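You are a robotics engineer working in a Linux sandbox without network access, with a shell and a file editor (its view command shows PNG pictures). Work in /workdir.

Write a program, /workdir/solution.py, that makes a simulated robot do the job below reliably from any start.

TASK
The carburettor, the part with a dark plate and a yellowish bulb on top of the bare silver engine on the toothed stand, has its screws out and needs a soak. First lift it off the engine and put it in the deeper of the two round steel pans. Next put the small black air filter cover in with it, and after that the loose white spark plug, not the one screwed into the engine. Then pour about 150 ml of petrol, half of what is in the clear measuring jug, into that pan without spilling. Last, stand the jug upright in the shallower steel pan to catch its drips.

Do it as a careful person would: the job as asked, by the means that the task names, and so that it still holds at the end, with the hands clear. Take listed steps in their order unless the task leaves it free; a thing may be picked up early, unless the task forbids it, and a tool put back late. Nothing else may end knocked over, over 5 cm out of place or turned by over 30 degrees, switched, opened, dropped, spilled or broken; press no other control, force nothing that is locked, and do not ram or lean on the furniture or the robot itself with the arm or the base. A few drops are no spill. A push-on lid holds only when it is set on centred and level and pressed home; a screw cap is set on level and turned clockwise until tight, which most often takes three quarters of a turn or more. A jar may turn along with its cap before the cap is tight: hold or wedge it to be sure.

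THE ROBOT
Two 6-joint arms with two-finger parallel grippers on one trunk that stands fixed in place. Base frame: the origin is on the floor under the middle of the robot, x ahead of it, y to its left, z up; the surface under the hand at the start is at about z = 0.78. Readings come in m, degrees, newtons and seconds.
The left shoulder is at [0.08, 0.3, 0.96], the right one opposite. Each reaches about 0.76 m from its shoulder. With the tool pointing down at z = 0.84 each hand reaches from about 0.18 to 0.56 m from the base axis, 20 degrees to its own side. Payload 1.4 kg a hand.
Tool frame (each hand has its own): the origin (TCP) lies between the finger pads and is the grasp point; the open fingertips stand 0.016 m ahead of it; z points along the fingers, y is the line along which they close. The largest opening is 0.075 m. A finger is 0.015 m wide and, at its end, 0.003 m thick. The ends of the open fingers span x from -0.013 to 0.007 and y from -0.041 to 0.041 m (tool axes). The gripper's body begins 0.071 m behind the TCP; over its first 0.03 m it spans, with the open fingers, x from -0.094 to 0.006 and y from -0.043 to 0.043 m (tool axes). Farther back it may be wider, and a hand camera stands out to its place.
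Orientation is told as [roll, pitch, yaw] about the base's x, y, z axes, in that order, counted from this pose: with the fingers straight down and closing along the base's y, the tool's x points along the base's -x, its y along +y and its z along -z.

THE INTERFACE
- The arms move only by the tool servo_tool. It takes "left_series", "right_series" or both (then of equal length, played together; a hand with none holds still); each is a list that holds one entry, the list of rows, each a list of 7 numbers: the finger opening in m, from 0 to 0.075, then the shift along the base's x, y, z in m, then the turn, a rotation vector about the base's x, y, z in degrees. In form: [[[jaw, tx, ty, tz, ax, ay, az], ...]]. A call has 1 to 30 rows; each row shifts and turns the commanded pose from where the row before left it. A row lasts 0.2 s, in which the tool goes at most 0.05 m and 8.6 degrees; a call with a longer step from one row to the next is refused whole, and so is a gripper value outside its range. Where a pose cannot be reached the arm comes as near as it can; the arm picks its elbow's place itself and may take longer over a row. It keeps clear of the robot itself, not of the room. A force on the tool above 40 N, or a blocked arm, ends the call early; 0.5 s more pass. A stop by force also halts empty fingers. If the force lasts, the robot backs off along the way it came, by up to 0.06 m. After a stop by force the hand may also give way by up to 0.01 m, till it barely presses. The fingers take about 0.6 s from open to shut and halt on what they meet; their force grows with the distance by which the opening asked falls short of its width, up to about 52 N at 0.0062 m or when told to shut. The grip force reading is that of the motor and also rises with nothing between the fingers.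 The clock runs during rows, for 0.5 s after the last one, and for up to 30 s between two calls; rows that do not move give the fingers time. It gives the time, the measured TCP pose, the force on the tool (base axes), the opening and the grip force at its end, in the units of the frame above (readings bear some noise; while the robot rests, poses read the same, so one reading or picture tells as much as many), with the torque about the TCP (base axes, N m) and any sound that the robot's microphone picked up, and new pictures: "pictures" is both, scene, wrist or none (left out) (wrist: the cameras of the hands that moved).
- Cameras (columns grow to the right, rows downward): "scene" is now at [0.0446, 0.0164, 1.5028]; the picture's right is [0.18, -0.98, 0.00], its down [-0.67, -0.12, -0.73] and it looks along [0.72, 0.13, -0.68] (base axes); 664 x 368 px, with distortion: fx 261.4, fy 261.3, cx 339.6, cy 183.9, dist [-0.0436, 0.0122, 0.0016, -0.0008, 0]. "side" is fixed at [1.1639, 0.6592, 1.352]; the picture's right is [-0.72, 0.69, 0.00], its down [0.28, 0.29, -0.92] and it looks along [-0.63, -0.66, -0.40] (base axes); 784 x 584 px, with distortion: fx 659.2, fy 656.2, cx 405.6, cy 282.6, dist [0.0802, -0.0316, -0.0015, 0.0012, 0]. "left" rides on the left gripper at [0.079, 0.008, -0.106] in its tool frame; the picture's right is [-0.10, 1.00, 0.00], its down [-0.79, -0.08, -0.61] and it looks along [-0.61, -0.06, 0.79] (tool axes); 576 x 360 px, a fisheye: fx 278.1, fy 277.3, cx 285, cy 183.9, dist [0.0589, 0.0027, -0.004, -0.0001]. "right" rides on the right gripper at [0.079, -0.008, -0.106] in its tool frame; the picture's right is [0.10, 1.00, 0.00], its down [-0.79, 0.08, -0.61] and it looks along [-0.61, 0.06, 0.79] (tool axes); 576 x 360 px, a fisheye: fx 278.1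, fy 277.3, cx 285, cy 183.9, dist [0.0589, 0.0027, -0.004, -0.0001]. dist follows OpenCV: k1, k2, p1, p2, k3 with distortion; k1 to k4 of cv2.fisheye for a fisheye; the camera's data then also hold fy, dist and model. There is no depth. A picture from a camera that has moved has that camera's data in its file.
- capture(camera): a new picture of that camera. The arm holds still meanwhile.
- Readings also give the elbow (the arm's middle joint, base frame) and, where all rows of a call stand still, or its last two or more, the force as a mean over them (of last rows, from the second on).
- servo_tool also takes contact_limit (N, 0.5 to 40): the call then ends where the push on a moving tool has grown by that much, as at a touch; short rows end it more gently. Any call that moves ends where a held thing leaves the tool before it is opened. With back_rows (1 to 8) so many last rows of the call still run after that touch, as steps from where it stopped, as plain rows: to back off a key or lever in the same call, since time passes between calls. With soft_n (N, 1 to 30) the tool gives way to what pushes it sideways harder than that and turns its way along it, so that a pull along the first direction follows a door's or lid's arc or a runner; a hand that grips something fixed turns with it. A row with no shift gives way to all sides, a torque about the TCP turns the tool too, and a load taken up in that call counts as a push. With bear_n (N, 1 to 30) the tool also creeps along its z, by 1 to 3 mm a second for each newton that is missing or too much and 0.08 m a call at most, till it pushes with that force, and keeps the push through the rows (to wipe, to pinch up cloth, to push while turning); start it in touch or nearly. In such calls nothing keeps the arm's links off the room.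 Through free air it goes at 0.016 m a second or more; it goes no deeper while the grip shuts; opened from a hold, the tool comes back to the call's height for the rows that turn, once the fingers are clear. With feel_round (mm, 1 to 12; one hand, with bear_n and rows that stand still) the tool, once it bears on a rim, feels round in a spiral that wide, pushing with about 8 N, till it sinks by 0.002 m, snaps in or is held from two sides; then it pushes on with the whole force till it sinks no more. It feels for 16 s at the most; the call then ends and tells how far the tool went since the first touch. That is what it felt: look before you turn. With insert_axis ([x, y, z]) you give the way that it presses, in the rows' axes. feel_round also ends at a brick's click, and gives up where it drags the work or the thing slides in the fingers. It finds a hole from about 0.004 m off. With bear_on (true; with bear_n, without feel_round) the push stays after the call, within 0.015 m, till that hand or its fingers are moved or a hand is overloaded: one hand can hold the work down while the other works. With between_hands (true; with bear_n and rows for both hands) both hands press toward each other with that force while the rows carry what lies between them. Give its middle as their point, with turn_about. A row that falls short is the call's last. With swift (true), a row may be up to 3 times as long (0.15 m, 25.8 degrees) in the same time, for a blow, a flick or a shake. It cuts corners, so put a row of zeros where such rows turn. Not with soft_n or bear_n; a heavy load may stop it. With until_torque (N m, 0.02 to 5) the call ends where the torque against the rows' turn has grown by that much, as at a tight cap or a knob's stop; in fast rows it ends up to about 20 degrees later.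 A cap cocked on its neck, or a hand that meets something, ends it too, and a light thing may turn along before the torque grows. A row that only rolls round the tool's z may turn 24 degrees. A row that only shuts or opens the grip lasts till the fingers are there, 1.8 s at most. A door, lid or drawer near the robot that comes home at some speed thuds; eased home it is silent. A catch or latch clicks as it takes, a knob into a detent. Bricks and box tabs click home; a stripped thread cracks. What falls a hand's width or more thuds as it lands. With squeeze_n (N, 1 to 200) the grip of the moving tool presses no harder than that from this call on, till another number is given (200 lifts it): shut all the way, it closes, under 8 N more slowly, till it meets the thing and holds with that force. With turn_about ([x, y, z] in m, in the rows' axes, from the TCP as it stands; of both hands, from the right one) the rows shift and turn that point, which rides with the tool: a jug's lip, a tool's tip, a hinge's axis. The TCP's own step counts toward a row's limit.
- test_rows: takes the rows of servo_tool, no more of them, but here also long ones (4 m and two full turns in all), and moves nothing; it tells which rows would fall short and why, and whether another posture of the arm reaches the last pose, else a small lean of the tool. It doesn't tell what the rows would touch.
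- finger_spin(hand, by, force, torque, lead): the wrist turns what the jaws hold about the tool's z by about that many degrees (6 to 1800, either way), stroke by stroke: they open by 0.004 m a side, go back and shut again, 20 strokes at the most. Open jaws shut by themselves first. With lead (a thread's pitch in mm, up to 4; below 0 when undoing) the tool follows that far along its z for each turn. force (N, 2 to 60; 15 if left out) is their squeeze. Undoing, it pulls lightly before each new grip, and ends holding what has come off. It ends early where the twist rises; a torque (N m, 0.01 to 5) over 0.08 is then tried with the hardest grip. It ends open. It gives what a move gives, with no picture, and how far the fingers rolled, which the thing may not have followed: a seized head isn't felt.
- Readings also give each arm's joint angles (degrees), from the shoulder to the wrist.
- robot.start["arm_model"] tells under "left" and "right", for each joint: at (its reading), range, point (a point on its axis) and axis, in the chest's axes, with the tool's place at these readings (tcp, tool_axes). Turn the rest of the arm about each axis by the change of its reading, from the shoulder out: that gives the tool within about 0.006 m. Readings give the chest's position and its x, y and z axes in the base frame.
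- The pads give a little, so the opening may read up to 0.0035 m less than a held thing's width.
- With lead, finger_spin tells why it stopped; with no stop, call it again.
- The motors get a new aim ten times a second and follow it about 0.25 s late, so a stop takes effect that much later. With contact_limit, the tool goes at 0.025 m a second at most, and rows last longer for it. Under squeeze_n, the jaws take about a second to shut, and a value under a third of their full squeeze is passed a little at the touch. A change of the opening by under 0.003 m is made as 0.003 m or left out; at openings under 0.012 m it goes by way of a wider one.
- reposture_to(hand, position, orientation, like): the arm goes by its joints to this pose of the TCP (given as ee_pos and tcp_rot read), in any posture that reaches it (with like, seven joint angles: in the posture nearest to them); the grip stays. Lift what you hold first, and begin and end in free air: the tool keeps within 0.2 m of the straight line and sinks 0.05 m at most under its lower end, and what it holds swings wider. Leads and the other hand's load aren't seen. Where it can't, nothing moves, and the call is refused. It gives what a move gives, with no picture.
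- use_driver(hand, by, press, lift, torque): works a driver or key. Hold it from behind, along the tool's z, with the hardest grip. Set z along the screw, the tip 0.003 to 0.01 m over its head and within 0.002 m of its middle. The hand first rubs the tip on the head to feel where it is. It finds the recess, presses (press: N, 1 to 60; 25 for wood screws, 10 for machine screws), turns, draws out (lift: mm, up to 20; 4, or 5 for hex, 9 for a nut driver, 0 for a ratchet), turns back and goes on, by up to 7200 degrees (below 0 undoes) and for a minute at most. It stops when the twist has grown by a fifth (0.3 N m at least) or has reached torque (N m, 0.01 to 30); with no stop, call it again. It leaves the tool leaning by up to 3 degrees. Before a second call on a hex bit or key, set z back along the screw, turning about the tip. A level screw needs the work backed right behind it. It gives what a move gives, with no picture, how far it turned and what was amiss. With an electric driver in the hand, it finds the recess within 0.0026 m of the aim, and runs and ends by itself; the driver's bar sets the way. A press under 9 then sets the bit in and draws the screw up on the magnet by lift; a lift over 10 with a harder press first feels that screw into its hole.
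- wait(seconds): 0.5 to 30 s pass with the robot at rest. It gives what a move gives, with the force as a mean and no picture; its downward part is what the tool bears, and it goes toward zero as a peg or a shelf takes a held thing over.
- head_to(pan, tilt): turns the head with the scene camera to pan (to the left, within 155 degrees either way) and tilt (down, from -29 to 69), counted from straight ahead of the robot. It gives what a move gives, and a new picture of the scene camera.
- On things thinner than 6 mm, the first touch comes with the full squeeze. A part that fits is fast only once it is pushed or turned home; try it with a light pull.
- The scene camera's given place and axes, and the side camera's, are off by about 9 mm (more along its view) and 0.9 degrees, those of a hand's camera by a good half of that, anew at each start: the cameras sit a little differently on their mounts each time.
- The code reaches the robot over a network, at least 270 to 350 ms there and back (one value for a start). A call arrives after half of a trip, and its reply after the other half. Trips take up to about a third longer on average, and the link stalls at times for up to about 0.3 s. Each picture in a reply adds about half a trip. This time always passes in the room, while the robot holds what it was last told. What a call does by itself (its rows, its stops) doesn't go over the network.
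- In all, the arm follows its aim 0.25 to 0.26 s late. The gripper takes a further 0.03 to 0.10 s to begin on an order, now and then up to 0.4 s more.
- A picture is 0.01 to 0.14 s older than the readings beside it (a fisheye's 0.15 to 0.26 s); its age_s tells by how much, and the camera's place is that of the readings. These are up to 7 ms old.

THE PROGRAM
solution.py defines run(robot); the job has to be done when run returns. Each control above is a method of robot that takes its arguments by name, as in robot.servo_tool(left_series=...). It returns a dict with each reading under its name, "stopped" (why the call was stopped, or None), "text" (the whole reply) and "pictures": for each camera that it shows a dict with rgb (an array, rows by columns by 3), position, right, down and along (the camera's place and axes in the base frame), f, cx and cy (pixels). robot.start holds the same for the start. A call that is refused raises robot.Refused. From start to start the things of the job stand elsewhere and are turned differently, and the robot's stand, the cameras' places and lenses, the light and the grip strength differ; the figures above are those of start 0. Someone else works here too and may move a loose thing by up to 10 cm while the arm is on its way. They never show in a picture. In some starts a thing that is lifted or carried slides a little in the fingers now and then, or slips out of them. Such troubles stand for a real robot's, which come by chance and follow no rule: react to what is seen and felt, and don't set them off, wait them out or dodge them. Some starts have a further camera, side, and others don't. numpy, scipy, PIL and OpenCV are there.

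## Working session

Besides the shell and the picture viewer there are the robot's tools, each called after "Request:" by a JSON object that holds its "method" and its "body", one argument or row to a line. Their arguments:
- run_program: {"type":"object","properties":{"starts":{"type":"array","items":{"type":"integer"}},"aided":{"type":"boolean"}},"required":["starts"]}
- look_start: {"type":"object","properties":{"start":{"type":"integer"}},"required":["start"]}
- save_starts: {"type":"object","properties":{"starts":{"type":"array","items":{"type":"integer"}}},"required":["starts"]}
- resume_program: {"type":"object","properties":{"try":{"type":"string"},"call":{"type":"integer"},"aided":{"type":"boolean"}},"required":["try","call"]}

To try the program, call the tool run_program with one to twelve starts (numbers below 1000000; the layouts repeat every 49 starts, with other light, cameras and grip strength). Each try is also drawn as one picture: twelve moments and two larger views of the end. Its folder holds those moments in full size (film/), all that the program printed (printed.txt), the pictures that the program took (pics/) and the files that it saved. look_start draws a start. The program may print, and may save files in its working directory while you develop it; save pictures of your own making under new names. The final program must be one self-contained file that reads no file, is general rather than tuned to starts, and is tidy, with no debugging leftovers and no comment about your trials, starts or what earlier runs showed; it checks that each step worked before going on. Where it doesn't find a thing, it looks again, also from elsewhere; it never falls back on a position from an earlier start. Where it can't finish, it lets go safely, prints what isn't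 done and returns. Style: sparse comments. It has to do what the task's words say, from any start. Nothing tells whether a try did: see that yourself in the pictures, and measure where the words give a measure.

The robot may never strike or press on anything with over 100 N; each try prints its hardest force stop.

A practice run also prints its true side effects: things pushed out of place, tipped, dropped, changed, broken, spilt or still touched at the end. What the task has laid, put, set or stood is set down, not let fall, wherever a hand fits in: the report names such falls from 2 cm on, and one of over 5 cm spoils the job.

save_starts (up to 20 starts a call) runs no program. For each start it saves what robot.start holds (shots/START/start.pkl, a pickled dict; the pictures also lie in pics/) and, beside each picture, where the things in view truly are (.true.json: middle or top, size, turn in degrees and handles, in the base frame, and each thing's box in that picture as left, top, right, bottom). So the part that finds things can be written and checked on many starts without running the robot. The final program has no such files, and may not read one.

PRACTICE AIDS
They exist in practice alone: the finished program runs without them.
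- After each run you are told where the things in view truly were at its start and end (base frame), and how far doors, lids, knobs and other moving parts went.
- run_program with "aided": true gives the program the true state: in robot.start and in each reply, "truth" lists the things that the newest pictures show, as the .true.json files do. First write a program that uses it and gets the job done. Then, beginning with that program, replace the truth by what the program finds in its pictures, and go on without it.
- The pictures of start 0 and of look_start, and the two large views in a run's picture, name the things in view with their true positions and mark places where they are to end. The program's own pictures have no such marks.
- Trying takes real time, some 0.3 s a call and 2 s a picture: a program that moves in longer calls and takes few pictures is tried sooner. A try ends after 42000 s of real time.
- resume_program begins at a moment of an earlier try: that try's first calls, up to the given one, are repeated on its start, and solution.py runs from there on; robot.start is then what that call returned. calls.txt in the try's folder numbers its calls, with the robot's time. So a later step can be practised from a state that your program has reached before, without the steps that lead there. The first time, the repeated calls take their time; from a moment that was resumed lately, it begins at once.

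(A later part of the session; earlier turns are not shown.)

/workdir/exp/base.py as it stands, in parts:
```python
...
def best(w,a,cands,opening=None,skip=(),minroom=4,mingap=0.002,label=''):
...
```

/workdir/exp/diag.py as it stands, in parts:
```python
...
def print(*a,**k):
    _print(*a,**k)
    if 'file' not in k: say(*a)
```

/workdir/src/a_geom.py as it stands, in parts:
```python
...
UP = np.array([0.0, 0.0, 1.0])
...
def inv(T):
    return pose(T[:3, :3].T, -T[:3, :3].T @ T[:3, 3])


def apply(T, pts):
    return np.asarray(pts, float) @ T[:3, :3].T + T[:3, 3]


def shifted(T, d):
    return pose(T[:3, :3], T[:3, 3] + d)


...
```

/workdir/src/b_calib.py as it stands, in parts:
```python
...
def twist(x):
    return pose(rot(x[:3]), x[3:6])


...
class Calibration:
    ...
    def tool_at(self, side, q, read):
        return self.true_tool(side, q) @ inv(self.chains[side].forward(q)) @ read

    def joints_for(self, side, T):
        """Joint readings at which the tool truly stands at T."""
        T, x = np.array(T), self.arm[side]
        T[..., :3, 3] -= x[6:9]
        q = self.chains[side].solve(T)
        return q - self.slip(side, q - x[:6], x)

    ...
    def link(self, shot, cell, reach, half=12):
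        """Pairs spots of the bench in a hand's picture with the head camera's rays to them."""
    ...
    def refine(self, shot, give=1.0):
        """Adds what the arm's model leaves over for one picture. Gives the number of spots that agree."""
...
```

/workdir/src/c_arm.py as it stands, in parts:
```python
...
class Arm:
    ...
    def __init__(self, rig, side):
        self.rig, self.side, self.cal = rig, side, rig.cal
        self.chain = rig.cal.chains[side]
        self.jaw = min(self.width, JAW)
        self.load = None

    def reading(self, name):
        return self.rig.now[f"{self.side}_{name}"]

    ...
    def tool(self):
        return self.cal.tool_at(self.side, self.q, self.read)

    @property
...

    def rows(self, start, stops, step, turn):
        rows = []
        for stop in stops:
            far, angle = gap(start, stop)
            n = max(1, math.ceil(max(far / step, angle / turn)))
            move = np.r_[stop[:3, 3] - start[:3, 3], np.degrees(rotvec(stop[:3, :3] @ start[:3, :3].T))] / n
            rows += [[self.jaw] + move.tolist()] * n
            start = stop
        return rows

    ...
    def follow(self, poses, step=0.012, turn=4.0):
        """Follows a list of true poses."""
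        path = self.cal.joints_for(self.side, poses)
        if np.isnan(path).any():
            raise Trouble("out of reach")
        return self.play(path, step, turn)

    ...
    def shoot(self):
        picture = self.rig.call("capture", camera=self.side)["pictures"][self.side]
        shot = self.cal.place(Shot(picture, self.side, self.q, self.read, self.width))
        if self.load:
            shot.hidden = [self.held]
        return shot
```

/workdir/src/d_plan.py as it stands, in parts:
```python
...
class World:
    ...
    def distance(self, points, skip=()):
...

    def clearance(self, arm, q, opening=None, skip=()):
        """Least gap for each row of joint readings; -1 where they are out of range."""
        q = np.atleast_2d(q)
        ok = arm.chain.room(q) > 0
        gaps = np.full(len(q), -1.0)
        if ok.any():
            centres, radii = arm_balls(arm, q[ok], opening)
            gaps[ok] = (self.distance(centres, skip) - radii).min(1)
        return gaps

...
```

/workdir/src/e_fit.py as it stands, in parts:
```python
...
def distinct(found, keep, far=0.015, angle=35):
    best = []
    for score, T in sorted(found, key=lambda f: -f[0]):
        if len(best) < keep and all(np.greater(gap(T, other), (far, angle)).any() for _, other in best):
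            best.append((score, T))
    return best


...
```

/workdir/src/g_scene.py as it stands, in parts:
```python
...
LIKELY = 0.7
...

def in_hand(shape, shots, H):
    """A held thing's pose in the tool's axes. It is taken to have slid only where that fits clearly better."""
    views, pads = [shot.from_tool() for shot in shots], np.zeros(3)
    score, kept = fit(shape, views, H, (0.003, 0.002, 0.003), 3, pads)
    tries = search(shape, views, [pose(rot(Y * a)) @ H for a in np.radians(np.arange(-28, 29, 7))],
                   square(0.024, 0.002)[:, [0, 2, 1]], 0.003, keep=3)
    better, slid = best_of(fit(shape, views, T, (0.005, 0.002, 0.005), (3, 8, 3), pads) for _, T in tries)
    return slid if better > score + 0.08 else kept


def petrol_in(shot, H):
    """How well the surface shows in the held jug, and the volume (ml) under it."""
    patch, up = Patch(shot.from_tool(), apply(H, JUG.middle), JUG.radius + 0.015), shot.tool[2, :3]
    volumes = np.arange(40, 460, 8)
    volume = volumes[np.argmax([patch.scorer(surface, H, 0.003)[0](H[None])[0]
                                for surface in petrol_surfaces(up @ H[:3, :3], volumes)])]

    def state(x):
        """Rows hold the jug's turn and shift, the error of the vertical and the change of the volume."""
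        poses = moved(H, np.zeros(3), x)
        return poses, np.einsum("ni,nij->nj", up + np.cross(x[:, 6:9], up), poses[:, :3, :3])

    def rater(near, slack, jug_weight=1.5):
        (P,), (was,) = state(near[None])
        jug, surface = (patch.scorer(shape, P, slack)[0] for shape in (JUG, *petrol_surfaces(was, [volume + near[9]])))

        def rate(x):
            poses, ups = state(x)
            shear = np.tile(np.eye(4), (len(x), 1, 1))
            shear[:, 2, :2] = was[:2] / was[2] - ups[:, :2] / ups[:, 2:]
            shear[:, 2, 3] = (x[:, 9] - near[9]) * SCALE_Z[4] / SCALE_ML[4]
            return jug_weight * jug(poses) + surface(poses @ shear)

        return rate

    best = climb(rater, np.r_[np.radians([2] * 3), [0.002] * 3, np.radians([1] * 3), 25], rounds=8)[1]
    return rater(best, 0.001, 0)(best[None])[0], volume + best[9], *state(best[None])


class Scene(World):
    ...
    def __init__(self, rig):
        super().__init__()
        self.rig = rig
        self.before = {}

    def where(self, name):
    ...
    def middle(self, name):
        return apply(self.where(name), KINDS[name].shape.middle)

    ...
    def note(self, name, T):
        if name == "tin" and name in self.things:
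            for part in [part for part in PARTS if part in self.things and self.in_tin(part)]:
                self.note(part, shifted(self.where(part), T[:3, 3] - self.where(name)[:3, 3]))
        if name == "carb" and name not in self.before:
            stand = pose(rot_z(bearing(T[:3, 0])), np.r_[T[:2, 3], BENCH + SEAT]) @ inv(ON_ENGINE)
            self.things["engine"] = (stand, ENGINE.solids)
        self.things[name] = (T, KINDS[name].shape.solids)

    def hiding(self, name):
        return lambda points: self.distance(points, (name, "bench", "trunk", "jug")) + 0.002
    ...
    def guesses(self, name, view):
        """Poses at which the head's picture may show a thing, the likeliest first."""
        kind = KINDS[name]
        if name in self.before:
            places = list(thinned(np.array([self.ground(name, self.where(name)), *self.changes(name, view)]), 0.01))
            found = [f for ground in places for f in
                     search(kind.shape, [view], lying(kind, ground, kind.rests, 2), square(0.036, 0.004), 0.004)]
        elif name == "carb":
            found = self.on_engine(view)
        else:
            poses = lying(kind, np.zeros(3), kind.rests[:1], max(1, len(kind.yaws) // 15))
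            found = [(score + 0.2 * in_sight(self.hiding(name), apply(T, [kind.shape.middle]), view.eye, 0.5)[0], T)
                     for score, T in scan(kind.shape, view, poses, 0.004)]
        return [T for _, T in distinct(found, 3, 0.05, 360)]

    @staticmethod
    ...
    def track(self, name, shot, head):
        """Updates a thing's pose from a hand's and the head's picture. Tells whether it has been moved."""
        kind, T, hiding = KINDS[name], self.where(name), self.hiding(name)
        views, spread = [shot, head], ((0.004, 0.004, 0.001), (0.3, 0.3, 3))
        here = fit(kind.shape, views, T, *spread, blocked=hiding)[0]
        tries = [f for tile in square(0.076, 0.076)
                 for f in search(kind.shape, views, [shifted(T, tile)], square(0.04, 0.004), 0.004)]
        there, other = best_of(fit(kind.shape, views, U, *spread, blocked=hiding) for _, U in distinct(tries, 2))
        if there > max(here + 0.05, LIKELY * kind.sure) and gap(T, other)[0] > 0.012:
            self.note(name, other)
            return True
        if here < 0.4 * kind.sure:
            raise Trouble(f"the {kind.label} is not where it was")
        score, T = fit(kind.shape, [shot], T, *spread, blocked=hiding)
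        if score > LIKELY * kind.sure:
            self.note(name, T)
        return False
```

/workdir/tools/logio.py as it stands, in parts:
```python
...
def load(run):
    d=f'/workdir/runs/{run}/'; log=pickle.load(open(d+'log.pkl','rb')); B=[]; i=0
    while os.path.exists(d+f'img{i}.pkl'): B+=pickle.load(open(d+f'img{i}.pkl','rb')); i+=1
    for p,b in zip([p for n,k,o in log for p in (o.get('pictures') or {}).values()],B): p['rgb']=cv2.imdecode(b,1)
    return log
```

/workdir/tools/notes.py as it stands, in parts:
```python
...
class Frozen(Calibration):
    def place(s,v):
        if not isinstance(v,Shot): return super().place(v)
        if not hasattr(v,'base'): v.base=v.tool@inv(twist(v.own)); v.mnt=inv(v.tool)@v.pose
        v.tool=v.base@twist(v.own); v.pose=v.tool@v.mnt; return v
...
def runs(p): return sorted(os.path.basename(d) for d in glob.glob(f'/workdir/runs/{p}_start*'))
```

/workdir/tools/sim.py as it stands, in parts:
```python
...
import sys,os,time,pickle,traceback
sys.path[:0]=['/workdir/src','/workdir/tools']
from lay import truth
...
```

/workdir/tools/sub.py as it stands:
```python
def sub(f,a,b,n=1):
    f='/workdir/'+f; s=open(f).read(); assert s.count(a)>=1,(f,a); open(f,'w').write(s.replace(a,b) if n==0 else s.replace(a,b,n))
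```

```bash
cd /workdir && sed -n 1,290p src/h_job.py
```

```text
from g_scene import *
POUR_ML = 150.0
LIP_OUT = 0.053
HANDLE = pose(tool_axes(90, 66), (0.0945, 0.005, 0.078))
# bearing, distance and height of the tool from the arm's foot; its azimuth, lean and roll
SURVEY = [(25, 0.42, 0.99, 0, 8, 0), (35, 0.47, 0.985, 10, 8, 70), (20, 0.50, 1.03, 0, 28, -10),
          (30, 0.38, 1.0, -25, 12, -70), (45, 0.44, 0.985, -15, 0, 30), (22, 0.40, 1.02, 25, 18, 40),
          (28, 0.42, 0.985, -10, 20, -45), (15, 0.36, 0.99, 0, 35, 0)]


def required(result, reason):
    if result is None:
        raise Trouble(reason)
    return result


class Worker:
    """Moving about, looking for things and picking them up."""

    def __init__(self, robot):
        self.rig = Rig(robot)
        self.cal, self.scene = self.rig.cal, Scene(self.rig)
        self.overview = None

    def go(self, arm, T, margin=0.025):
        for margin in (margin, margin, 0.012):
            path = self.scene.route(arm, self.cal.joints_for(arm.side, T), margin)
            if path is not None and arm.play(path):
                return
        raise Trouble("no free way for the arm")

    @staticmethod
    def parked(arm):
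        out = np.sign(arm.foot[1])
        return pose(tool_axes(60 * out, 10), np.r_[arm.foot[:2], 1.03] + heading(60 * out) * 0.25)

    def park(self, but=None):
        for arm in self.rig.arms:
            if arm is not but and not arm.load and gap(arm.tool, self.parked(arm))[0] > 0.05:
                self.go(arm, self.parked(arm))

    def clear_the_view(self):
        for arm in self.rig.arms:
            start = arm.read
            raised = [pose(rot(-Y * lean) @ start[:3, :3], np.r_[start[:2, 3] - (0.015, 0), max(start[2, 3], 1.01)])
                      for lean in np.radians(np.arange(0, 40, 2))]
            q = arm.chain.solve(np.array(raised))
            q = q[np.argmax(arm.chain.room(q) > 3)]
            arm.play(np.vstack([np.linspace(arm.q, q, 6)[1:], np.linspace(q, arm.chain.solve(self.parked(arm)), 14)]))

    def survey(self):
        """Calibrates the cameras and arms from above everything but the engine."""
        scene, cal = self.scene, self.cal
        cal.overview = scene.look(*AHEAD)
        scene.note("carb", required(next(iter(scene.guesses("carb", cal.overview)), None), "no engine in sight"))
        scene.things["clutter"] = (np.eye(4), [("box", (0.2, -1, 0), (1.5, 1, BENCH + 0.135))])
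        for arm in self.rig.arms:
            out = np.sign(arm.foot[1])
            for swing, far, z, turn, lean, roll in SURVEY:
                options = [(0.3 * aside + 0.2 * more, [T], T) for aside in (0, 12, 25, 40) for more in (0, 7, 14)
                           for way in [out * (swing - 25 + aside)]
                           for T in [pose(tool_axes(way + out * turn, lean + more, out * roll),
                                          np.r_[arm.foot[:2], z] + heading(way) * far)]
                           if scene.distance(T[:3, 3], ("clutter",)) > 0.12]
                T = scene.choose(arm, options, least=0.035)
                if T is not None:
                    self.go(arm, T, 0.04)
                    cal.shots[arm.side].append(arm.shoot())
            self.go(arm, self.parked(arm), 0.04)
        if min(cal.solve().values()) < 3:
            raise Trouble("the hands' pictures do not match the head's")
        scene.find_edge(cal.overview)
        for name in KINDS:
            for guess in scene.guesses(name, cal.overview)[:1]:
                scene.note(name, guess)
        del scene.things["clutter"]

    def look_at(self, arm, point, far, sides=(-35, 0, 35)):
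        """Pictures of a place from several sides."""
        shots = []
        for side in sides:
            options = [(0.2 * abs(lean - 12) + 60 * more + 0.3 * abs(side - turn), [T], T)
                       for lean in range(-4, 62, 8) for more in (0, 0.04, 0.08, 0.14) for turn in {side, side / 2}
                       for T in [aimed(point, far + more, bearing(point - arm.foot) + turn, lean)]]
            T = self.scene.choose(arm, options, least=0.025)
            if T is not None:
                self.go(arm, T)
                shots.append(arm.shoot())
        if shots:
            self.cal.learn(shots)
        return shots

    def nearer_arm(self, point):
        return min(self.rig.arms, key=lambda arm: np.linalg.norm(point - arm.foot))

    def find(self, name, arm=None):
        """Searches the head's pictures for a thing and checks the likeliest places from close by."""
        scene, kind = self.scene, KINDS[name]
        found = []
        for head in (AHEAD, (20, 48), (-20, 48)):
            self.park()
            self.overview = view = scene.look(*head)
            for guess in scene.guesses(name, view):
                point, shots = apply(guess, kind.shape.middle), []
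                if not any(other.load for other in self.rig.arms):
                    looker = arm or self.nearer_arm(point)
                    self.park(but=looker)
                    shots = self.look_at(looker, point, 0.21 + 0.8 * kind.shape.radius)
                found.append(scene.identify(name, shots + [view], guess))
                if found[-1][0] > kind.sure:
                    break
            score, T = best_of(found)
            if score > LIKELY * kind.sure:
                return scene.note(name, T)
        raise Trouble(f"the {kind.label} is nowhere to be seen")

    def take(self, arm, name, grasp, opening, stops=(0.09, 0.045), lift=0.05):
        """Closes in on a thing, looking again on the way, grips it and lifts it. The grasp is in the thing's axes."""
        scene, kind = self.scene, KINDS[name]
        arm.grip(opening)
        self.go(arm, back(scene.where(name) @ grasp, stops[0]), 0.02)
        for far in stops:
            T = back(scene.where(name) @ grasp, far)
            arm.slide(T)
            arm.settle(T)
            if scene.track(name, arm.shoot(), scene.look()):
                raise Trouble(f"the {kind.label} has been moved")
        T = scene.where(name) @ grasp
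        arm.slide(back(T, 0.028), 0.006)
        arm.settle(back(T, 0.028), 0.008)
        arm.slide(T, 0.006)
        arm.settle(T, 0.003)
        if gap(arm.tool, T)[0] > 0.008:
            raise Trouble(f"the fingers met something on their way to the {kind.label}")
        arm.grip(0)
        self.rig.call("wait", seconds=0.6)
        if name in PARTS:
            scene.before[name] = self.overview
        if arm.empty:
            raise Trouble(f"the fingers missed the {kind.label}")
        H = inv(arm.tool) @ scene.where(name)
        H[1, 3] -= apply(H, grasp[:3, 3])[1]
        arm.load = Load(name, kind.shape.skin(kind.shape.radius / 4), H, arm.tool)
        scene.things[name] = (scene.where(name), [])
        arm.slide(shifted(arm.tool, UP * lift), 0.008)

    def check_hold(self, arm, shots):
        """Updates the held thing's pose. Tells whether it has slid."""
        shape, old = KINDS[arm.load.name].shape, arm.held
        arm.load = arm.load._replace(pose=in_hand(shape, shots, arm.load.pose))
        return np.linalg.norm(arm.held - old, axis=1).mean() > 0.005

    def lower_into(self, arm, pan, plan, travel, hover):
        """Takes the held thing over a pan, checks that neither has shifted, and lowers it."""
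        scene = self.scene
        for _ in range(5):
            P = plan(arm) @ arm.load.pose
            offset = P[:3, 3] - scene.where(pan)[:3, 3]
            above = shifted(P, UP * hover) @ inv(arm.load.pose)
            travel(arm, above)
            arm.settle(above)
            shot = arm.shoot()
            if not (self.check_hold(arm, [shot]) | scene.track(pan, shot, scene.look())):
                break
        else:
            raise Trouble("things keep shifting")
        T = pose(P[:3, :3], scene.where(pan)[:3, 3] + offset) @ inv(arm.load.pose)
        arm.slide(shifted(T, UP * hover / 2), 0.008)
        arm.settle(shifted(T, UP * hover / 2), 0.008)
        arm.slide(T, 0.004)
        arm.settle(T, 0.004)
        if gap(arm.tool, T)[0] > 0.012:
            raise Trouble(f"something is in the way over the {KINDS[pan].label}")

    def release(self, arm, opening):
        self.scene.note(arm.load.name, arm.tool @ arm.load.pose)
        arm.grip(opening)

    def recover(self):
        """Opens hands that have lost their load, and backs the hands away from what they are near."""
        self.rig.call("wait", seconds=1.5)
        for arm in self.rig.arms:
            if arm.load and arm.empty:
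                self.scene.note(arm.load.name, self.scene.where(arm.load.name))
                arm.load = None
            if not arm.load and arm.jaw == 0:
                arm.grip(arm.width + 0.016)
            if gap(arm.tool, self.parked(arm))[0] > 0.05:
                here = arm.tool
                if arm.load and arm.load.name == "jug":
                    self.right_the_jug(arm)
                    continue
                ends = [shifted(here, UP * 0.05)] if arm.load else [back(here, 0.06), shifted(here, UP * 0.06)]
                gaps = self.scene.clearance(arm, self.cal.joints_for(arm.side, ends + [here]))
                arm.slide((ends + [here])[np.minimum(gaps, 0.02).argmax()])

    def right_the_jug(self, arm):
        P = arm.tool @ arm.load.pose
        R = rot(np.cross(P[:3, 2], UP) / np.sinc(math.acos(min(P[2, 2], 1)) / np.pi)) @ P[:3, :3]
        upright = pose(R, np.r_[P[:2, 3], max(P[2, 3], BENCH + 0.08)])
        arm.follow(line(P, upright) @ inv(arm.load.pose))


class Job(Worker):
    """The steps of the task. Each can be begun again after trouble."""

    def __init__(self, robot):
        super().__init__(robot)
        self.full = self.left_over = self.steepest = None

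    def pinch_for(self, arm, name):
        """A grasp of a part as it lies, leaning as the arm will have to over the deep pan."""
        scene, kind = self.scene, KINDS[name]
        P, tin = scene.where(name), scene.where("tin")[:3, 3]
        leans = np.arange(40 if name == "carb" else 30, 56, 5)
        q = self.cal.joints_for(arm.side, [pose(tool_axes(bearing(tin - arm.foot), a), tin + UP * 0.06) for a in leans])
        wanted = leans[np.minimum(arm.chain.room(q), 20).argmax()]
        tips = oblong(-0.002, -kind.opening / 2, 0.007, kind.opening / 2, 0.016)
        floor = scene.ground(name, P)[2] + 0.0045
        options = []
        for (cost, point, axis), sign, roll, yaw in itertools.product(kind.pinches, (1, -1), (0, -5, 5, -10, 10),
                                                                      (0, -10, 10, -20, 20, -35, 35)):
            axes = facing(sign * P[:3, :3] @ axis)
            axes = rot_z(yaw) @ rot(axes[:, 0] * math.radians(roll)) @ axes[:, [1, 2, 0]]
            pitched = axes @ turns(Y, np.radians(range(0, 360, 5)))
            for R in pitched[pitched[:, 2, 2] < -0.55]:
                T = pose(R, apply(P, point) - R @ (0.002, 0, 0.003))
                rise = max(0, floor - apply(T, tips)[:, 2].min())
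                if rise < 0.012:
                    T = shifted(T, UP * rise)
                    extra = math.degrees(math.atan2(-R[2, 0], -R[2, 2])) - wanted
                    total = (cost + 200 * rise + (0.8 if name == "carb" or extra < -8 else 0.25) * abs(extra)
                             + 0.5 * abs(roll) + 0.04 * yaw ** 2 + 10 * abs(R[2, 1]))
                    options.append((total, [back(T, d) for d in (0, 0.02, 0.05, 0.09)] + [shifted(T, UP * 0.05)],
                                    inv(P) @ T))
        return scene.choose(arm, options, kind.opening, touch=("bench",) + PARTS + ("engine",) * (name == "carb"))

    def berth(self, arm):
        """The tool's pose that sets the held part down low and steady in the deep pan."""
        scene, name, H = self.scene, arm.load.name, arm.load.pose
        kind, tin = KINDS[name], scene.where("tin")[:3, 3]
        cell, half = 0.002, 0.14
        spare = np.hypot(*np.mgrid[-3:4, -3:4]) < (1.6 if name == "plug" else 3.2)
        tops = ndimage.grey_dilation(scene.relief(tin, half, cell), footprint=spare)
        fingers = thinned(np.vstack([filled(part) for part in finger_outline(self.slack(arm))[:2]]), 0.006)
        centre = apply(H, (-0.006, 0.008, 0.02) if name == "carb" else kind.shape.middle)
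        points = np.vstack([apply(H, kind.shape.skin(0.007)), fingers]) - centre
        carb = scene.where("carb")
        spots = square(0.063 if name == "plug" else 0.03, 0.003)[:, :2]
        aim = tin if name == "carb" else apply(carb, (0.006, -0.002 if carb[2, 2] > 0.9 else 0.012, 0.02))
        astray = 500 * np.linalg.norm(spots + tin[:2] - aim[:2], axis=1) * (name != "plug")
        astray[np.linalg.norm(spots, axis=1) > 0.063] = 1000
        tips = (0, -8, 8) if name == "carb" else (0, -12, 12, -25, 25, -40, 40)
        tries = [(np.hypot(x, y), rot_z(yaw) @ rot(np.radians((x, y, 0))) @ rest[:3, :3])
                 for rest in kind.rests for yaw in range(0, 360, 10 if name == "carb" else 20)
                 for x, y in itertools.product(tips if rest is kind.rests[0] or rest is kind.rests[-1] else [0], repeat=2)]
        q = self.cal.joints_for(arm.side, [pose(M @ H[:3, :3].T, tin + UP * 0.05) for _, M in tries])
        options = []
        for (tip, M), room in zip(tries, arm.chain.room(q)):
            R = M @ H[:3, :3].T
            if room < 3 or R[2, 2] > -0.5:
                continue
            turned = points @ R.T
            cells = np.clip(np.round((turned[:, :2] + spots[:, None] + half) / cell).astype(int), 0, len(tops) - 1)
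            heights = (tops[cells[..., 0], cells[..., 1]] - turned[:, 2]).max(1) + 0.002
            costs = 1000 * (heights - BENCH) + astray
            if name == "carb":
                costs += tip + 0.15 * abs(wrap(bearing(M[:, 1]) + 80))
            elif name == "cover":
                costs += 0.2 * tip + 10 * abs(M[:, 0] @ carb[:3, 1])
            for k in np.argsort(costs)[:2]:
                T = pose(R, np.r_[tin[:2] + spots[k], heights[k]] - R @ centre)
                options.append((costs[k], [T, shifted(T, UP * 0.07)], T))
        return required(scene.choose(arm, options, self.slack(arm), touch=("bench", "tin") + PARTS),
                        "no way to reach into the deep pan")

    @staticmethod
    def slack(arm):
        return min(JAW, 1.15 * arm.width + 0.004)

    def transfer(self, name):
        scene, kind = self.scene, KINDS[name]
        arm = next((arm for arm in self.rig.arms if arm.load), None)
        if arm:
            self.find("tin")
        else:
            self.find(name)
            if scene.in_tin(name):
                return
            arm = self.nearer_arm(scene.middle(name))
```

```bash
cd /workdir && sed -n 290,540p src/h_job.py
```

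```text
            arm = self.nearer_arm(scene.middle(name))
            self.take(arm, name, required(self.pinch_for(arm, name), f"no way to grip the {kind.label}"), kind.opening)
            self.check_hold(arm, [arm.shoot()])
        self.lower_into(arm, "tin", self.berth, self.go, 0.07)
        self.release(arm, self.slack(arm))
        arm.slide(shifted(arm.tool, UP * 0.07), 0.008)
        shots = self.look_at(arm, scene.middle(name), 0.22, (-25, 25))
        score, T = fit(kind.shape, shots, scene.where(name), 0.008, 15, blocked=scene.hiding(name), floor=BENCH)
        if score > LIKELY * kind.sure:
            scene.note(name, T)
        else:
            self.find(name)
        if not scene.in_tin(name):
            raise Trouble(f"the {kind.label} has not stayed in the deep pan")

    def handle_room(self, arm, P):
        """Degrees of joint room for taking a jug at this pose by its handle, or 0."""
        T = P @ HANDLE
        q = self.cal.joints_for(arm.side, [T, back(T, 0.08), shifted(T, UP * 0.08)])
        room = arm.chain.room(q).min()
        return room if room > 8 and self.scene.clearance(arm, q, 0.03, ("jug",)).min() > 0.01 else 0

    def turn_jug(self, arm):
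        """Takes the jug by its rim and turns it, just off the bench, so that its handle comes within reach."""
        P, angles = self.scene.where("jug"), np.arange(-240, 241, 10)
        for shift in sorted(square(0.1, 0.05), key=np.linalg.norm):
            rooms = np.array([self.handle_room(arm, shifted(P, shift) @ pose(rot_z(a))) for a in angles])
            rooms = ndimage.minimum_filter1d(rooms, 3)
            if rooms.any() and P[0, 3] + shift[0] > min(self.scene.edge + 0.05, P[0, 3] - 0.001):
                break
        else:
            raise Trouble("the jug's handle is out of reach")
        options = []
        for angle, room in zip(angles, rooms):
            path = np.array([shifted(P, s * shift + UP * 0.016) @ pose(rot_z(s * angle)) for s in np.linspace(0, 1, 10)])
            cost = np.abs(angles[rooms > 0] - angle).min() + 0.03 * abs(angle) - 0.3 * min(room, 30)
            for at, sign, flip, lean in itertools.product((50, 70, 90, 110, 130), (1, -1), (90, -90), (0, 10, 20, 30)):
                grasp = pose(rot(heading(sign * at + 90) * math.radians(5)) @ tool_axes(sign * at + flip, lean),
                             heading(sign * at) * 0.058 + UP * 0.137)
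                poses = path @ grasp
                options.append((cost + 0.1 * lean, [back(poses[0], 0.06), *poses, back(poses[-1], 0.06)],
                                (grasp, inv(poses[0]) @ poses)))
        grasp, moves = required(self.scene.choose(arm, options, 0.036, touch=("jug",)), "no way to turn the jug")
        self.take(arm, "jug", grasp, 0.036, stops=(0.07, 0.045), lift=0.018)
        path = shifted(arm.load.origin, UP * 0.016) @ moves
        arm.follow(np.vstack([line(A, B) for A, B in zip(path, path[1:])]))
        arm.settle(path[-1], 0.01)
        self.set_down(arm, shifted(path[-1], -UP * 0.016))

    def set_down(self, arm, T):
        arm.slide(T, 0.004)
        arm.settle(T, 0.004)
        self.release(arm, arm.width + 0.018)
        arm.slide(back(arm.tool, 0.06), 0.008)

    def hold_jug(self):
        """Makes sure that the right hand has the jug by its handle."""
        arm = self.rig.right
        if arm.load and gap(inv(arm.load.pose), HANDLE)[0] > 0.05:
            self.put_back(arm)
        for _ in range(4):
            if arm.load:
                return arm
            self.find("jug", arm)
            if self.handle_room(arm, self.scene.where("jug")):
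                self.take(arm, "jug", HANDLE, 0.03, stops=(0.08, 0.045), lift=0.035)
                self.check_hold(arm, [arm.shoot()])
            else:
                self.turn_jug(arm)
        raise Trouble("the jug's handle does not come within reach")

    def carry(self, arm, T):
        """Takes the jug to a pose without tipping it, no higher than it must go."""
        here = arm.tool
        options = []
        for rise, aside in itertools.product(np.arange(0, 0.15, 0.02), square(0.06, 0.06)):
            z = max(here[2, 3], T[2, 3]) + rise
            A, B = (pose(P[:3, :3], np.r_[P[:2, 3], z]) for P in (here, T))
            stops = [here, A, shifted(blend(A, B, 0.5), aside), B, T]
            poses = [blend(P, Q, s) for P, Q in (stops[1:3], stops[2:4]) for s in np.linspace(0, 1, 9)]
            options.append((100 * rise + 50 * np.linalg.norm(aside), poses, stops))
        stops = required(self.scene.choose(arm, options, touch=("bench",), room=0.5, least=0.008), "no way for the jug")
        arm.follow(np.vstack([line(A, B) for A, B in zip(stops, stops[1:])]))

    def tilted(self, azimuth, tilts):
        """Poses of the jug with its lip towards the deep pan, as low as the pan and what is in it allow."""
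        skin, tin = JUG.skin(0.008), self.scene.where("tin")[:3, 3]
        poses = []
        for tilt in tilts:
            R, early = rot_z(azimuth + 180) @ rot(-Y * math.radians(tilt)), max(0, 1 - tilt / 45)
            P = pose(R, tin + UP * 0.22 - heading(azimuth) * (LIP_OUT + 0.035 * early) - R @ SPOUT)
            for _ in range(10):
                P[2, 3] -= self.scene.distance(apply(P, skin), ("engine", "trunk")).min() - 0.012 - 0.008 * early
            poses.append(P)
        return np.array(poses)

    def pouring_side(self, arm):
        """The way to pour so that the petrol falls into a gap and not onto the parts."""
        tin, cell = self.scene.where("tin")[:3, 3], 0.002
        tops = ndimage.gaussian_filter(self.scene.relief(tin, 0.06, cell), 4)
        options = []
        for azimuth in range(60, 181, 10):
            i, j = np.round((0.06 - heading(azimuth)[:2] * (LIP_OUT - 0.01)) / cell).astype(int)
            options.append((0.05 * abs(azimuth - 120) + 500 * (tops[i, j] - BENCH),
                            self.tilted(azimuth, (0, 20, 40, 60, 78)) @ inv(arm.load.pose), azimuth))
        return required(self.scene.choose(arm, options, touch=("bench", "tin") + PARTS), "no way to pour")

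    def gauge(self, arm, azimuth, tilts):
        """Reads the volume in the jug from its surface at a few tilts; None if it does not show."""
        shots = []
        for tilt in tilts:
            self.tilt_to(arm, azimuth, tilt)
            self.rig.call("wait", seconds=0.5)
            shots.append(arm.shoot())
        self.check_hold(arm, shots)
        score, volume = petrol_in(shots, arm.load.pose)
        return volume if score > 0.1 else None

    @staticmethod
    def tilt_of(arm):
        P = arm.tool @ arm.load.pose
        return math.degrees(math.atan2(P[2, 0], P[2, 2]))

    def tilt_to(self, arm, azimuth, tilt, step=0.012, turn=3.0):
        start = self.tilt_of(arm)
        poses = self.tilted(azimuth, np.linspace(start, tilt, int(abs(tilt - start) / 3) + 2)[1:]) @ inv(arm.load.pose)
        arm.follow(poses, step, turn)
        return poses[-1]

    def pour(self):
        scene = self.scene
        if not self.rig.right.load:
            self.find("dish", self.rig.right)
            self.find("tin", self.rig.right)
        else:
            self.find("tin")
        arm = self.hold_jug()
        azimuth = self.pouring_side(arm)
        self.carry(arm, self.tilted(azimuth, [0])[0] @ inv(arm.load.pose))
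        if scene.track("tin", arm.shoot(), scene.look()):
            raise Trouble("the deep pan has been moved")
        volume = required(self.gauge(arm, azimuth, (20, 30, 40)), "the petrol's level does not show")
        self.full = self.full or volume
        wanted = self.full - (POUR_ML + self.full / 2) / 2
        for _ in range(4):
            if volume < wanted + 14:
                break
            # Near the end each further degree pours about 14 ml.
            self.steepest = (71 + (150 - wanted) / 14 if self.steepest is None
                             else self.steepest + min((volume - wanted) / 16, 3))
            arm.settle(self.tilt_to(arm, azimuth, 50))
            shot = arm.shoot()
            if scene.track("tin", shot, scene.look()):
                raise Trouble("the deep pan has been moved")
            self.check_hold(arm, [shot])
            arm.settle(self.tilt_to(arm, azimuth, 53 + max(0, 300 - volume) / 16), 0.012)
            self.tilt_to(arm, azimuth, self.steepest - 2, 0.002, 0.3)
            self.tilt_to(arm, azimuth, self.steepest, 0.001, 0.25)
            self.rig.call("wait", seconds=2.5)
            volume = required(self.gauge(arm, azimuth, (45, 35, 25)), "the petrol's level does not show")
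        self.tilt_to(arm, azimuth, 0)
        self.left_over = volume
        if volume > wanted + 25:
            raise Trouble("too little has come out")

    def dish_pose(self, arm):
        """The tool's pose that stands the jug in the shallow pan; a far pan is reached with the jug leaning a little."""
        dish, H = self.scene.where("dish")[:3, 3], arm.load.pose
        away, now = unit((dish - arm.foot) * (1, 1, 0)), bearing((arm.tool @ H)[:3, 0])
        options = []
        for yaw, lean, short in itertools.product(range(-120, 121, 5), np.radians((0, 4, 8, 12, 15)), (0, 0.006, 0.012)):
            T = pose(rot(np.cross(away, UP) * lean) @ rot_z(now + yaw),
                     dish + UP * (0.015 + 0.047 * math.sin(lean)) - away * short) @ inv(H)
            options.append((60 * lean + 600 * short + 0.02 * abs(yaw), [T, shifted(T, UP * 0.045), back(T, 0.04)], T))
        return required(self.scene.choose(arm, options, touch=("bench", "dish"), room=1),
                        "the shallow pan is out of reach")

    def jug_in_dish(self, arm):
        scene = self.scene
        dish = scene.where("dish")
        shots = self.look_at(arm, apply(dish, UP * 0.07), 0.3, (-20, 20))
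        self.park()
        views = shots + [scene.look(*AHEAD)]
        score, P = fit(JUG, views, scene.where("jug"), 0.008, (8, 8, 10), blocked=scene.hiding("jug"))
        scene.note("jug", P)
        return score > 0.5 * KINDS["jug"].sure and np.hypot(*(P - dish)[:2, 3]) < 0.03 and P[2, 2] > 0.985

    def stand_jug(self):
        arm = self.hold_jug()
        self.lower_into(arm, "dish", self.dish_pose, self.carry, 0.045)
        self.release(arm, 0.026)
        arm.slide(back(arm.tool, 0.045), 0.008)
        if not self.jug_in_dish(arm):
            raise Trouble("the jug does not stand upright in the shallow pan")

    def put_back(self, arm):
        above = shifted(arm.load.origin, UP * 0.03)
        (self.carry if arm.load.name == "jug" else self.go)(arm, above)
        self.set_down(arm, arm.load.origin)

    def attempt(self, step, tries):
        """Gives what went wrong last, or None."""
        reason = None
        for _ in range(tries):
            try:
                if reason:
                    self.recover()
                step()
                return None
            except Trouble as trouble:
                reason = str(trouble)
                print(f"Trouble: {reason}")
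        return reason

    def finish(self):
        for arm in self.rig.arms:
            if arm.load:
                self.put_back(arm)
        self.park()


def run(robot):
    job = Job(robot)
    steps = [("raise the hands", job.clear_the_view, 2),
             ("look the bench over", job.survey, 2),
             ("find the deep pan", lambda: job.find("tin", job.rig.left), 2),
             *((f"put the {KINDS[name].label} in the deep pan", lambda name=name: job.transfer(name), 6)
               for name in PARTS),
             ("pour the petrol", job.pour, 5),
             ("stand the jug in the shallow pan", job.stand_jug, 4)]
    for k, (_, step, tries) in enumerate(steps):
        reason = job.attempt(step, tries)
        if reason:
            print(f"Not done ({reason}): " + "; ".join(text for text, _, _ in steps[k:]))
            job.attempt(job.recover, 1)
            break
    else:
        print(f"Done; poured about {job.full - job.left_over:.0f} of {job.full:.0f} ml.")
    job.attempt(job.finish, 3)
```

```bash
cd /workdir && cat > /tmp/ed1.py <<'EOF'
import sys; sys.path.insert(0,'/workdir/tools')
from sub import sub
# arm
sub('src/c_arm.py','''        self.load = None

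    def reading''','''        self.load = None
        self.own = np.zeros(6)

    def reading''')
sub('src/c_arm.py','return self.cal.tool_at(self.side, self.q, self.read)\n','return self.cal.tool_at(self.side, self.q, self.read) @ twist(self.own)\n')
sub('src/c_arm.py','path = self.cal.joints_for(self.side, poses)','path = self.cal.joints_for(self.side, poses @ inv(twist(self.own)))')
sub('src/c_arm.py','''            shot.hidden = [self.held]
        return shot
''','''            shot.hidden = [self.held]
        return shot

    def sight(self):
        """A picture, from which the hand also learns how far it is off in this posture."""
        shot = self.shoot()
        self.cal.link(shot, 0.002, 0.016)
        if self.cal.refine(shot, give=4.0) >= 30:
            self.own = shot.own
        shot.own = self.own
        return self.cal.place(shot)
''')
# world
sub('src/d_plan.py','''    def clearance(self, arm''','''    def lowered(self, T, points, spare=0.0, skip=()):
        """The pose to which a thing with these points sinks before it meets something."""
        for _ in range(12):
            T = shifted(T, UP * (spare - self.distance(apply(T, points), skip).min()))
        return T

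    def clearance(self, arm''')
# scene
sub('src/g_scene.py',', volume + best[9], *state(best[None])',', volume + best[9]')
sub('src/g_scene.py','''def in_hand(shape, shots, H):''','''def in_hand(shape, shots, H, roll=3):''')
sub('src/g_scene.py','(0.003, 0.002, 0.003), 3, pads)','(0.003, 0.002, 0.003), (3, 3, roll), pads)')
sub('src/g_scene.py','(0.005, 0.002, 0.005), (3, 8, 3), pads)','(0.005, 0.002, 0.005), (3, 8, roll), pads)')
sub('src/g_scene.py','''        self.before = {}
''','''        self.before, self.lost = {}, set()
''')
sub('src/g_scene.py','''        self.things[name] = (T, KINDS[name].shape.solids)
''','''        self.things[name] = (T, KINDS[name].shape.solids)
        self.lost.discard(name)
''')
sub('src/g_scene.py','''        return [T for _, T in distinct(found, 3, 0.05, 360)]
''','''        found = [(score - self.doubt(name, T), T) for score, T in found if T[0, 3] < 0.92 and abs(T[1, 3]) < 0.68]
        return [T for _, T in distinct(found, 3, 0.05, 360)]

    def doubt(self, name, T):
        """What speaks against a place: it is far from where the thing was, or another thing is there."""
        far = {other: np.linalg.norm(self.middle(other) - apply(T, KINDS[name].shape.middle))
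               for other in KINDS if other in self.things}
        return min(0.1, 0.5 * far.pop(name, 0)) + 0.1 * any(d < 0.02 for d in far.values())
''')
sub('src/g_scene.py','''        if here < 0.4 * kind.sure:
            raise''','''        if here < 0.4 * kind.sure:
            self.lost.add(name)
            raise''')
sub('src/g_scene.py','''        if score > LIKELY * kind.sure:
            self.note(name, T)
        return False''','''        if score > LIKELY * kind.sure and not self.rig.right.holds("jug"):
            self.note(name, T)
        return False''')
sub('src/c_arm.py','''    def rows(self, start''','''    def holds(self, name):
        return bool(self.load) and self.load.name == name

    def rows(self, start''')
EOF
python /tmp/ed1.py && cat > /tmp/t1.py <<'EOF'
import sys; sys.path[:0]=['/workdir/src','/workdir/tools']
from notes import *
for r in runs('017'):
    for l in open(f'/workdir/runs/{r}/diag.txt'):
        if any(k in l for k in('identify','track')): print(r[-2:],l.strip()[:150])
EOF
python /tmp/t1.py | grep -E "carb|dish"
```

```text
t2 [58] identify carb 4 0.25 err -5,2,1 yaw -0 tilt 0/0 guess err -2,2,1 yaw -3 tilt 0/0 3s
t2 [66] identify carb 4 0.10 err -116,-761,-2 yaw 42 tilt 0/0 guess err -86,-792,1 yaw -155 tilt 0/0 3s
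t2 [73] identify carb 4 0.10 err -118,-791,-0 yaw -62 tilt 0/0 guess err -135,-756,1 yaw 109 tilt 0/0 3s
t2 [79] track carb False was err -5,2,1 yaw -0 tilt 0/0 now err -2,-3,0 yaw 0 tilt 1/0 3s
t2 [86] track carb False was err -2,-3,0 yaw 0 tilt 1/0 now err 0,-4,-0 yaw -1 tilt 1/0 3s
t2 [231] identify dish 4 0.34 err 2,-1,-0 yaw 0 tilt 1/0 guess err 2,-4,-1 yaw 0 tilt 0/0 1s
t2 [308] track dish False was err 2,-1,-0 yaw 0 tilt 1/0 now err 10,-0,2 yaw 0 tilt 1/0 3s
t5 [84] identify carb 4 0.29 err -2,3,1 yaw -0 tilt 0/0 guess err -2,1,1 yaw -3 tilt 0/0 3s
t5 [90] track carb False was err -2,3,1 yaw -0 tilt 0/0 now err -1,1,-2 yaw -1 tilt 1/0 2s
t5 [94] track carb False was err -1,1,-2 yaw -1 tilt 1/0 now err 2,-2,-3 yaw -1 tilt 1/0 2s
t5 [317] identify dish 4 0.37 err -0,1,-0 yaw 0 tilt 1/0 guess err 3,-1,-1 yaw 0 tilt 0/0 1s
t5 [440] track dish False was err -0,1,-0 yaw 0 tilt 1/0 now err 10,5,2 yaw 0 tilt 0/0 2s
t9 [58] identify carb 4 0.21 err -4,1,0 yaw 0 tilt 1/0 guess err -3,2,1 yaw -3 tilt 0/0 2s
t9 [66] identify carb 4 0.09 err -114,-759,0 yaw 41 tilt 0/0 guess err -91,-785,1 yaw -155 tilt 0/0 3s
t9 [73] identify carb 4 0.10 err -36,-37,5 yaw -172 tilt 0/0 guess err -46,-49,1 yaw 117 tilt 0/0 4s
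t9 [79] track carb False was err -4,1,0 yaw 0 tilt 1/0 now err -1,-1,-1 yaw 1 tilt 1/0 3s
t9 [83] track carb False was err -1,-1,-1 yaw 1 tilt 1/0 now err 1,-4,-2 yaw 0 tilt 1/0 3s
t9 [290] identify dish 4 0.35 err 1,1,-0 yaw 0 tilt 0/0 guess err 2,2,-1 yaw 0 tilt 0/0 1s
t9 [419] track dish False was err 1,1,-0 yaw 0 tilt 0/0 now err 9,4,2 yaw 0 tilt 0/0 3s
```

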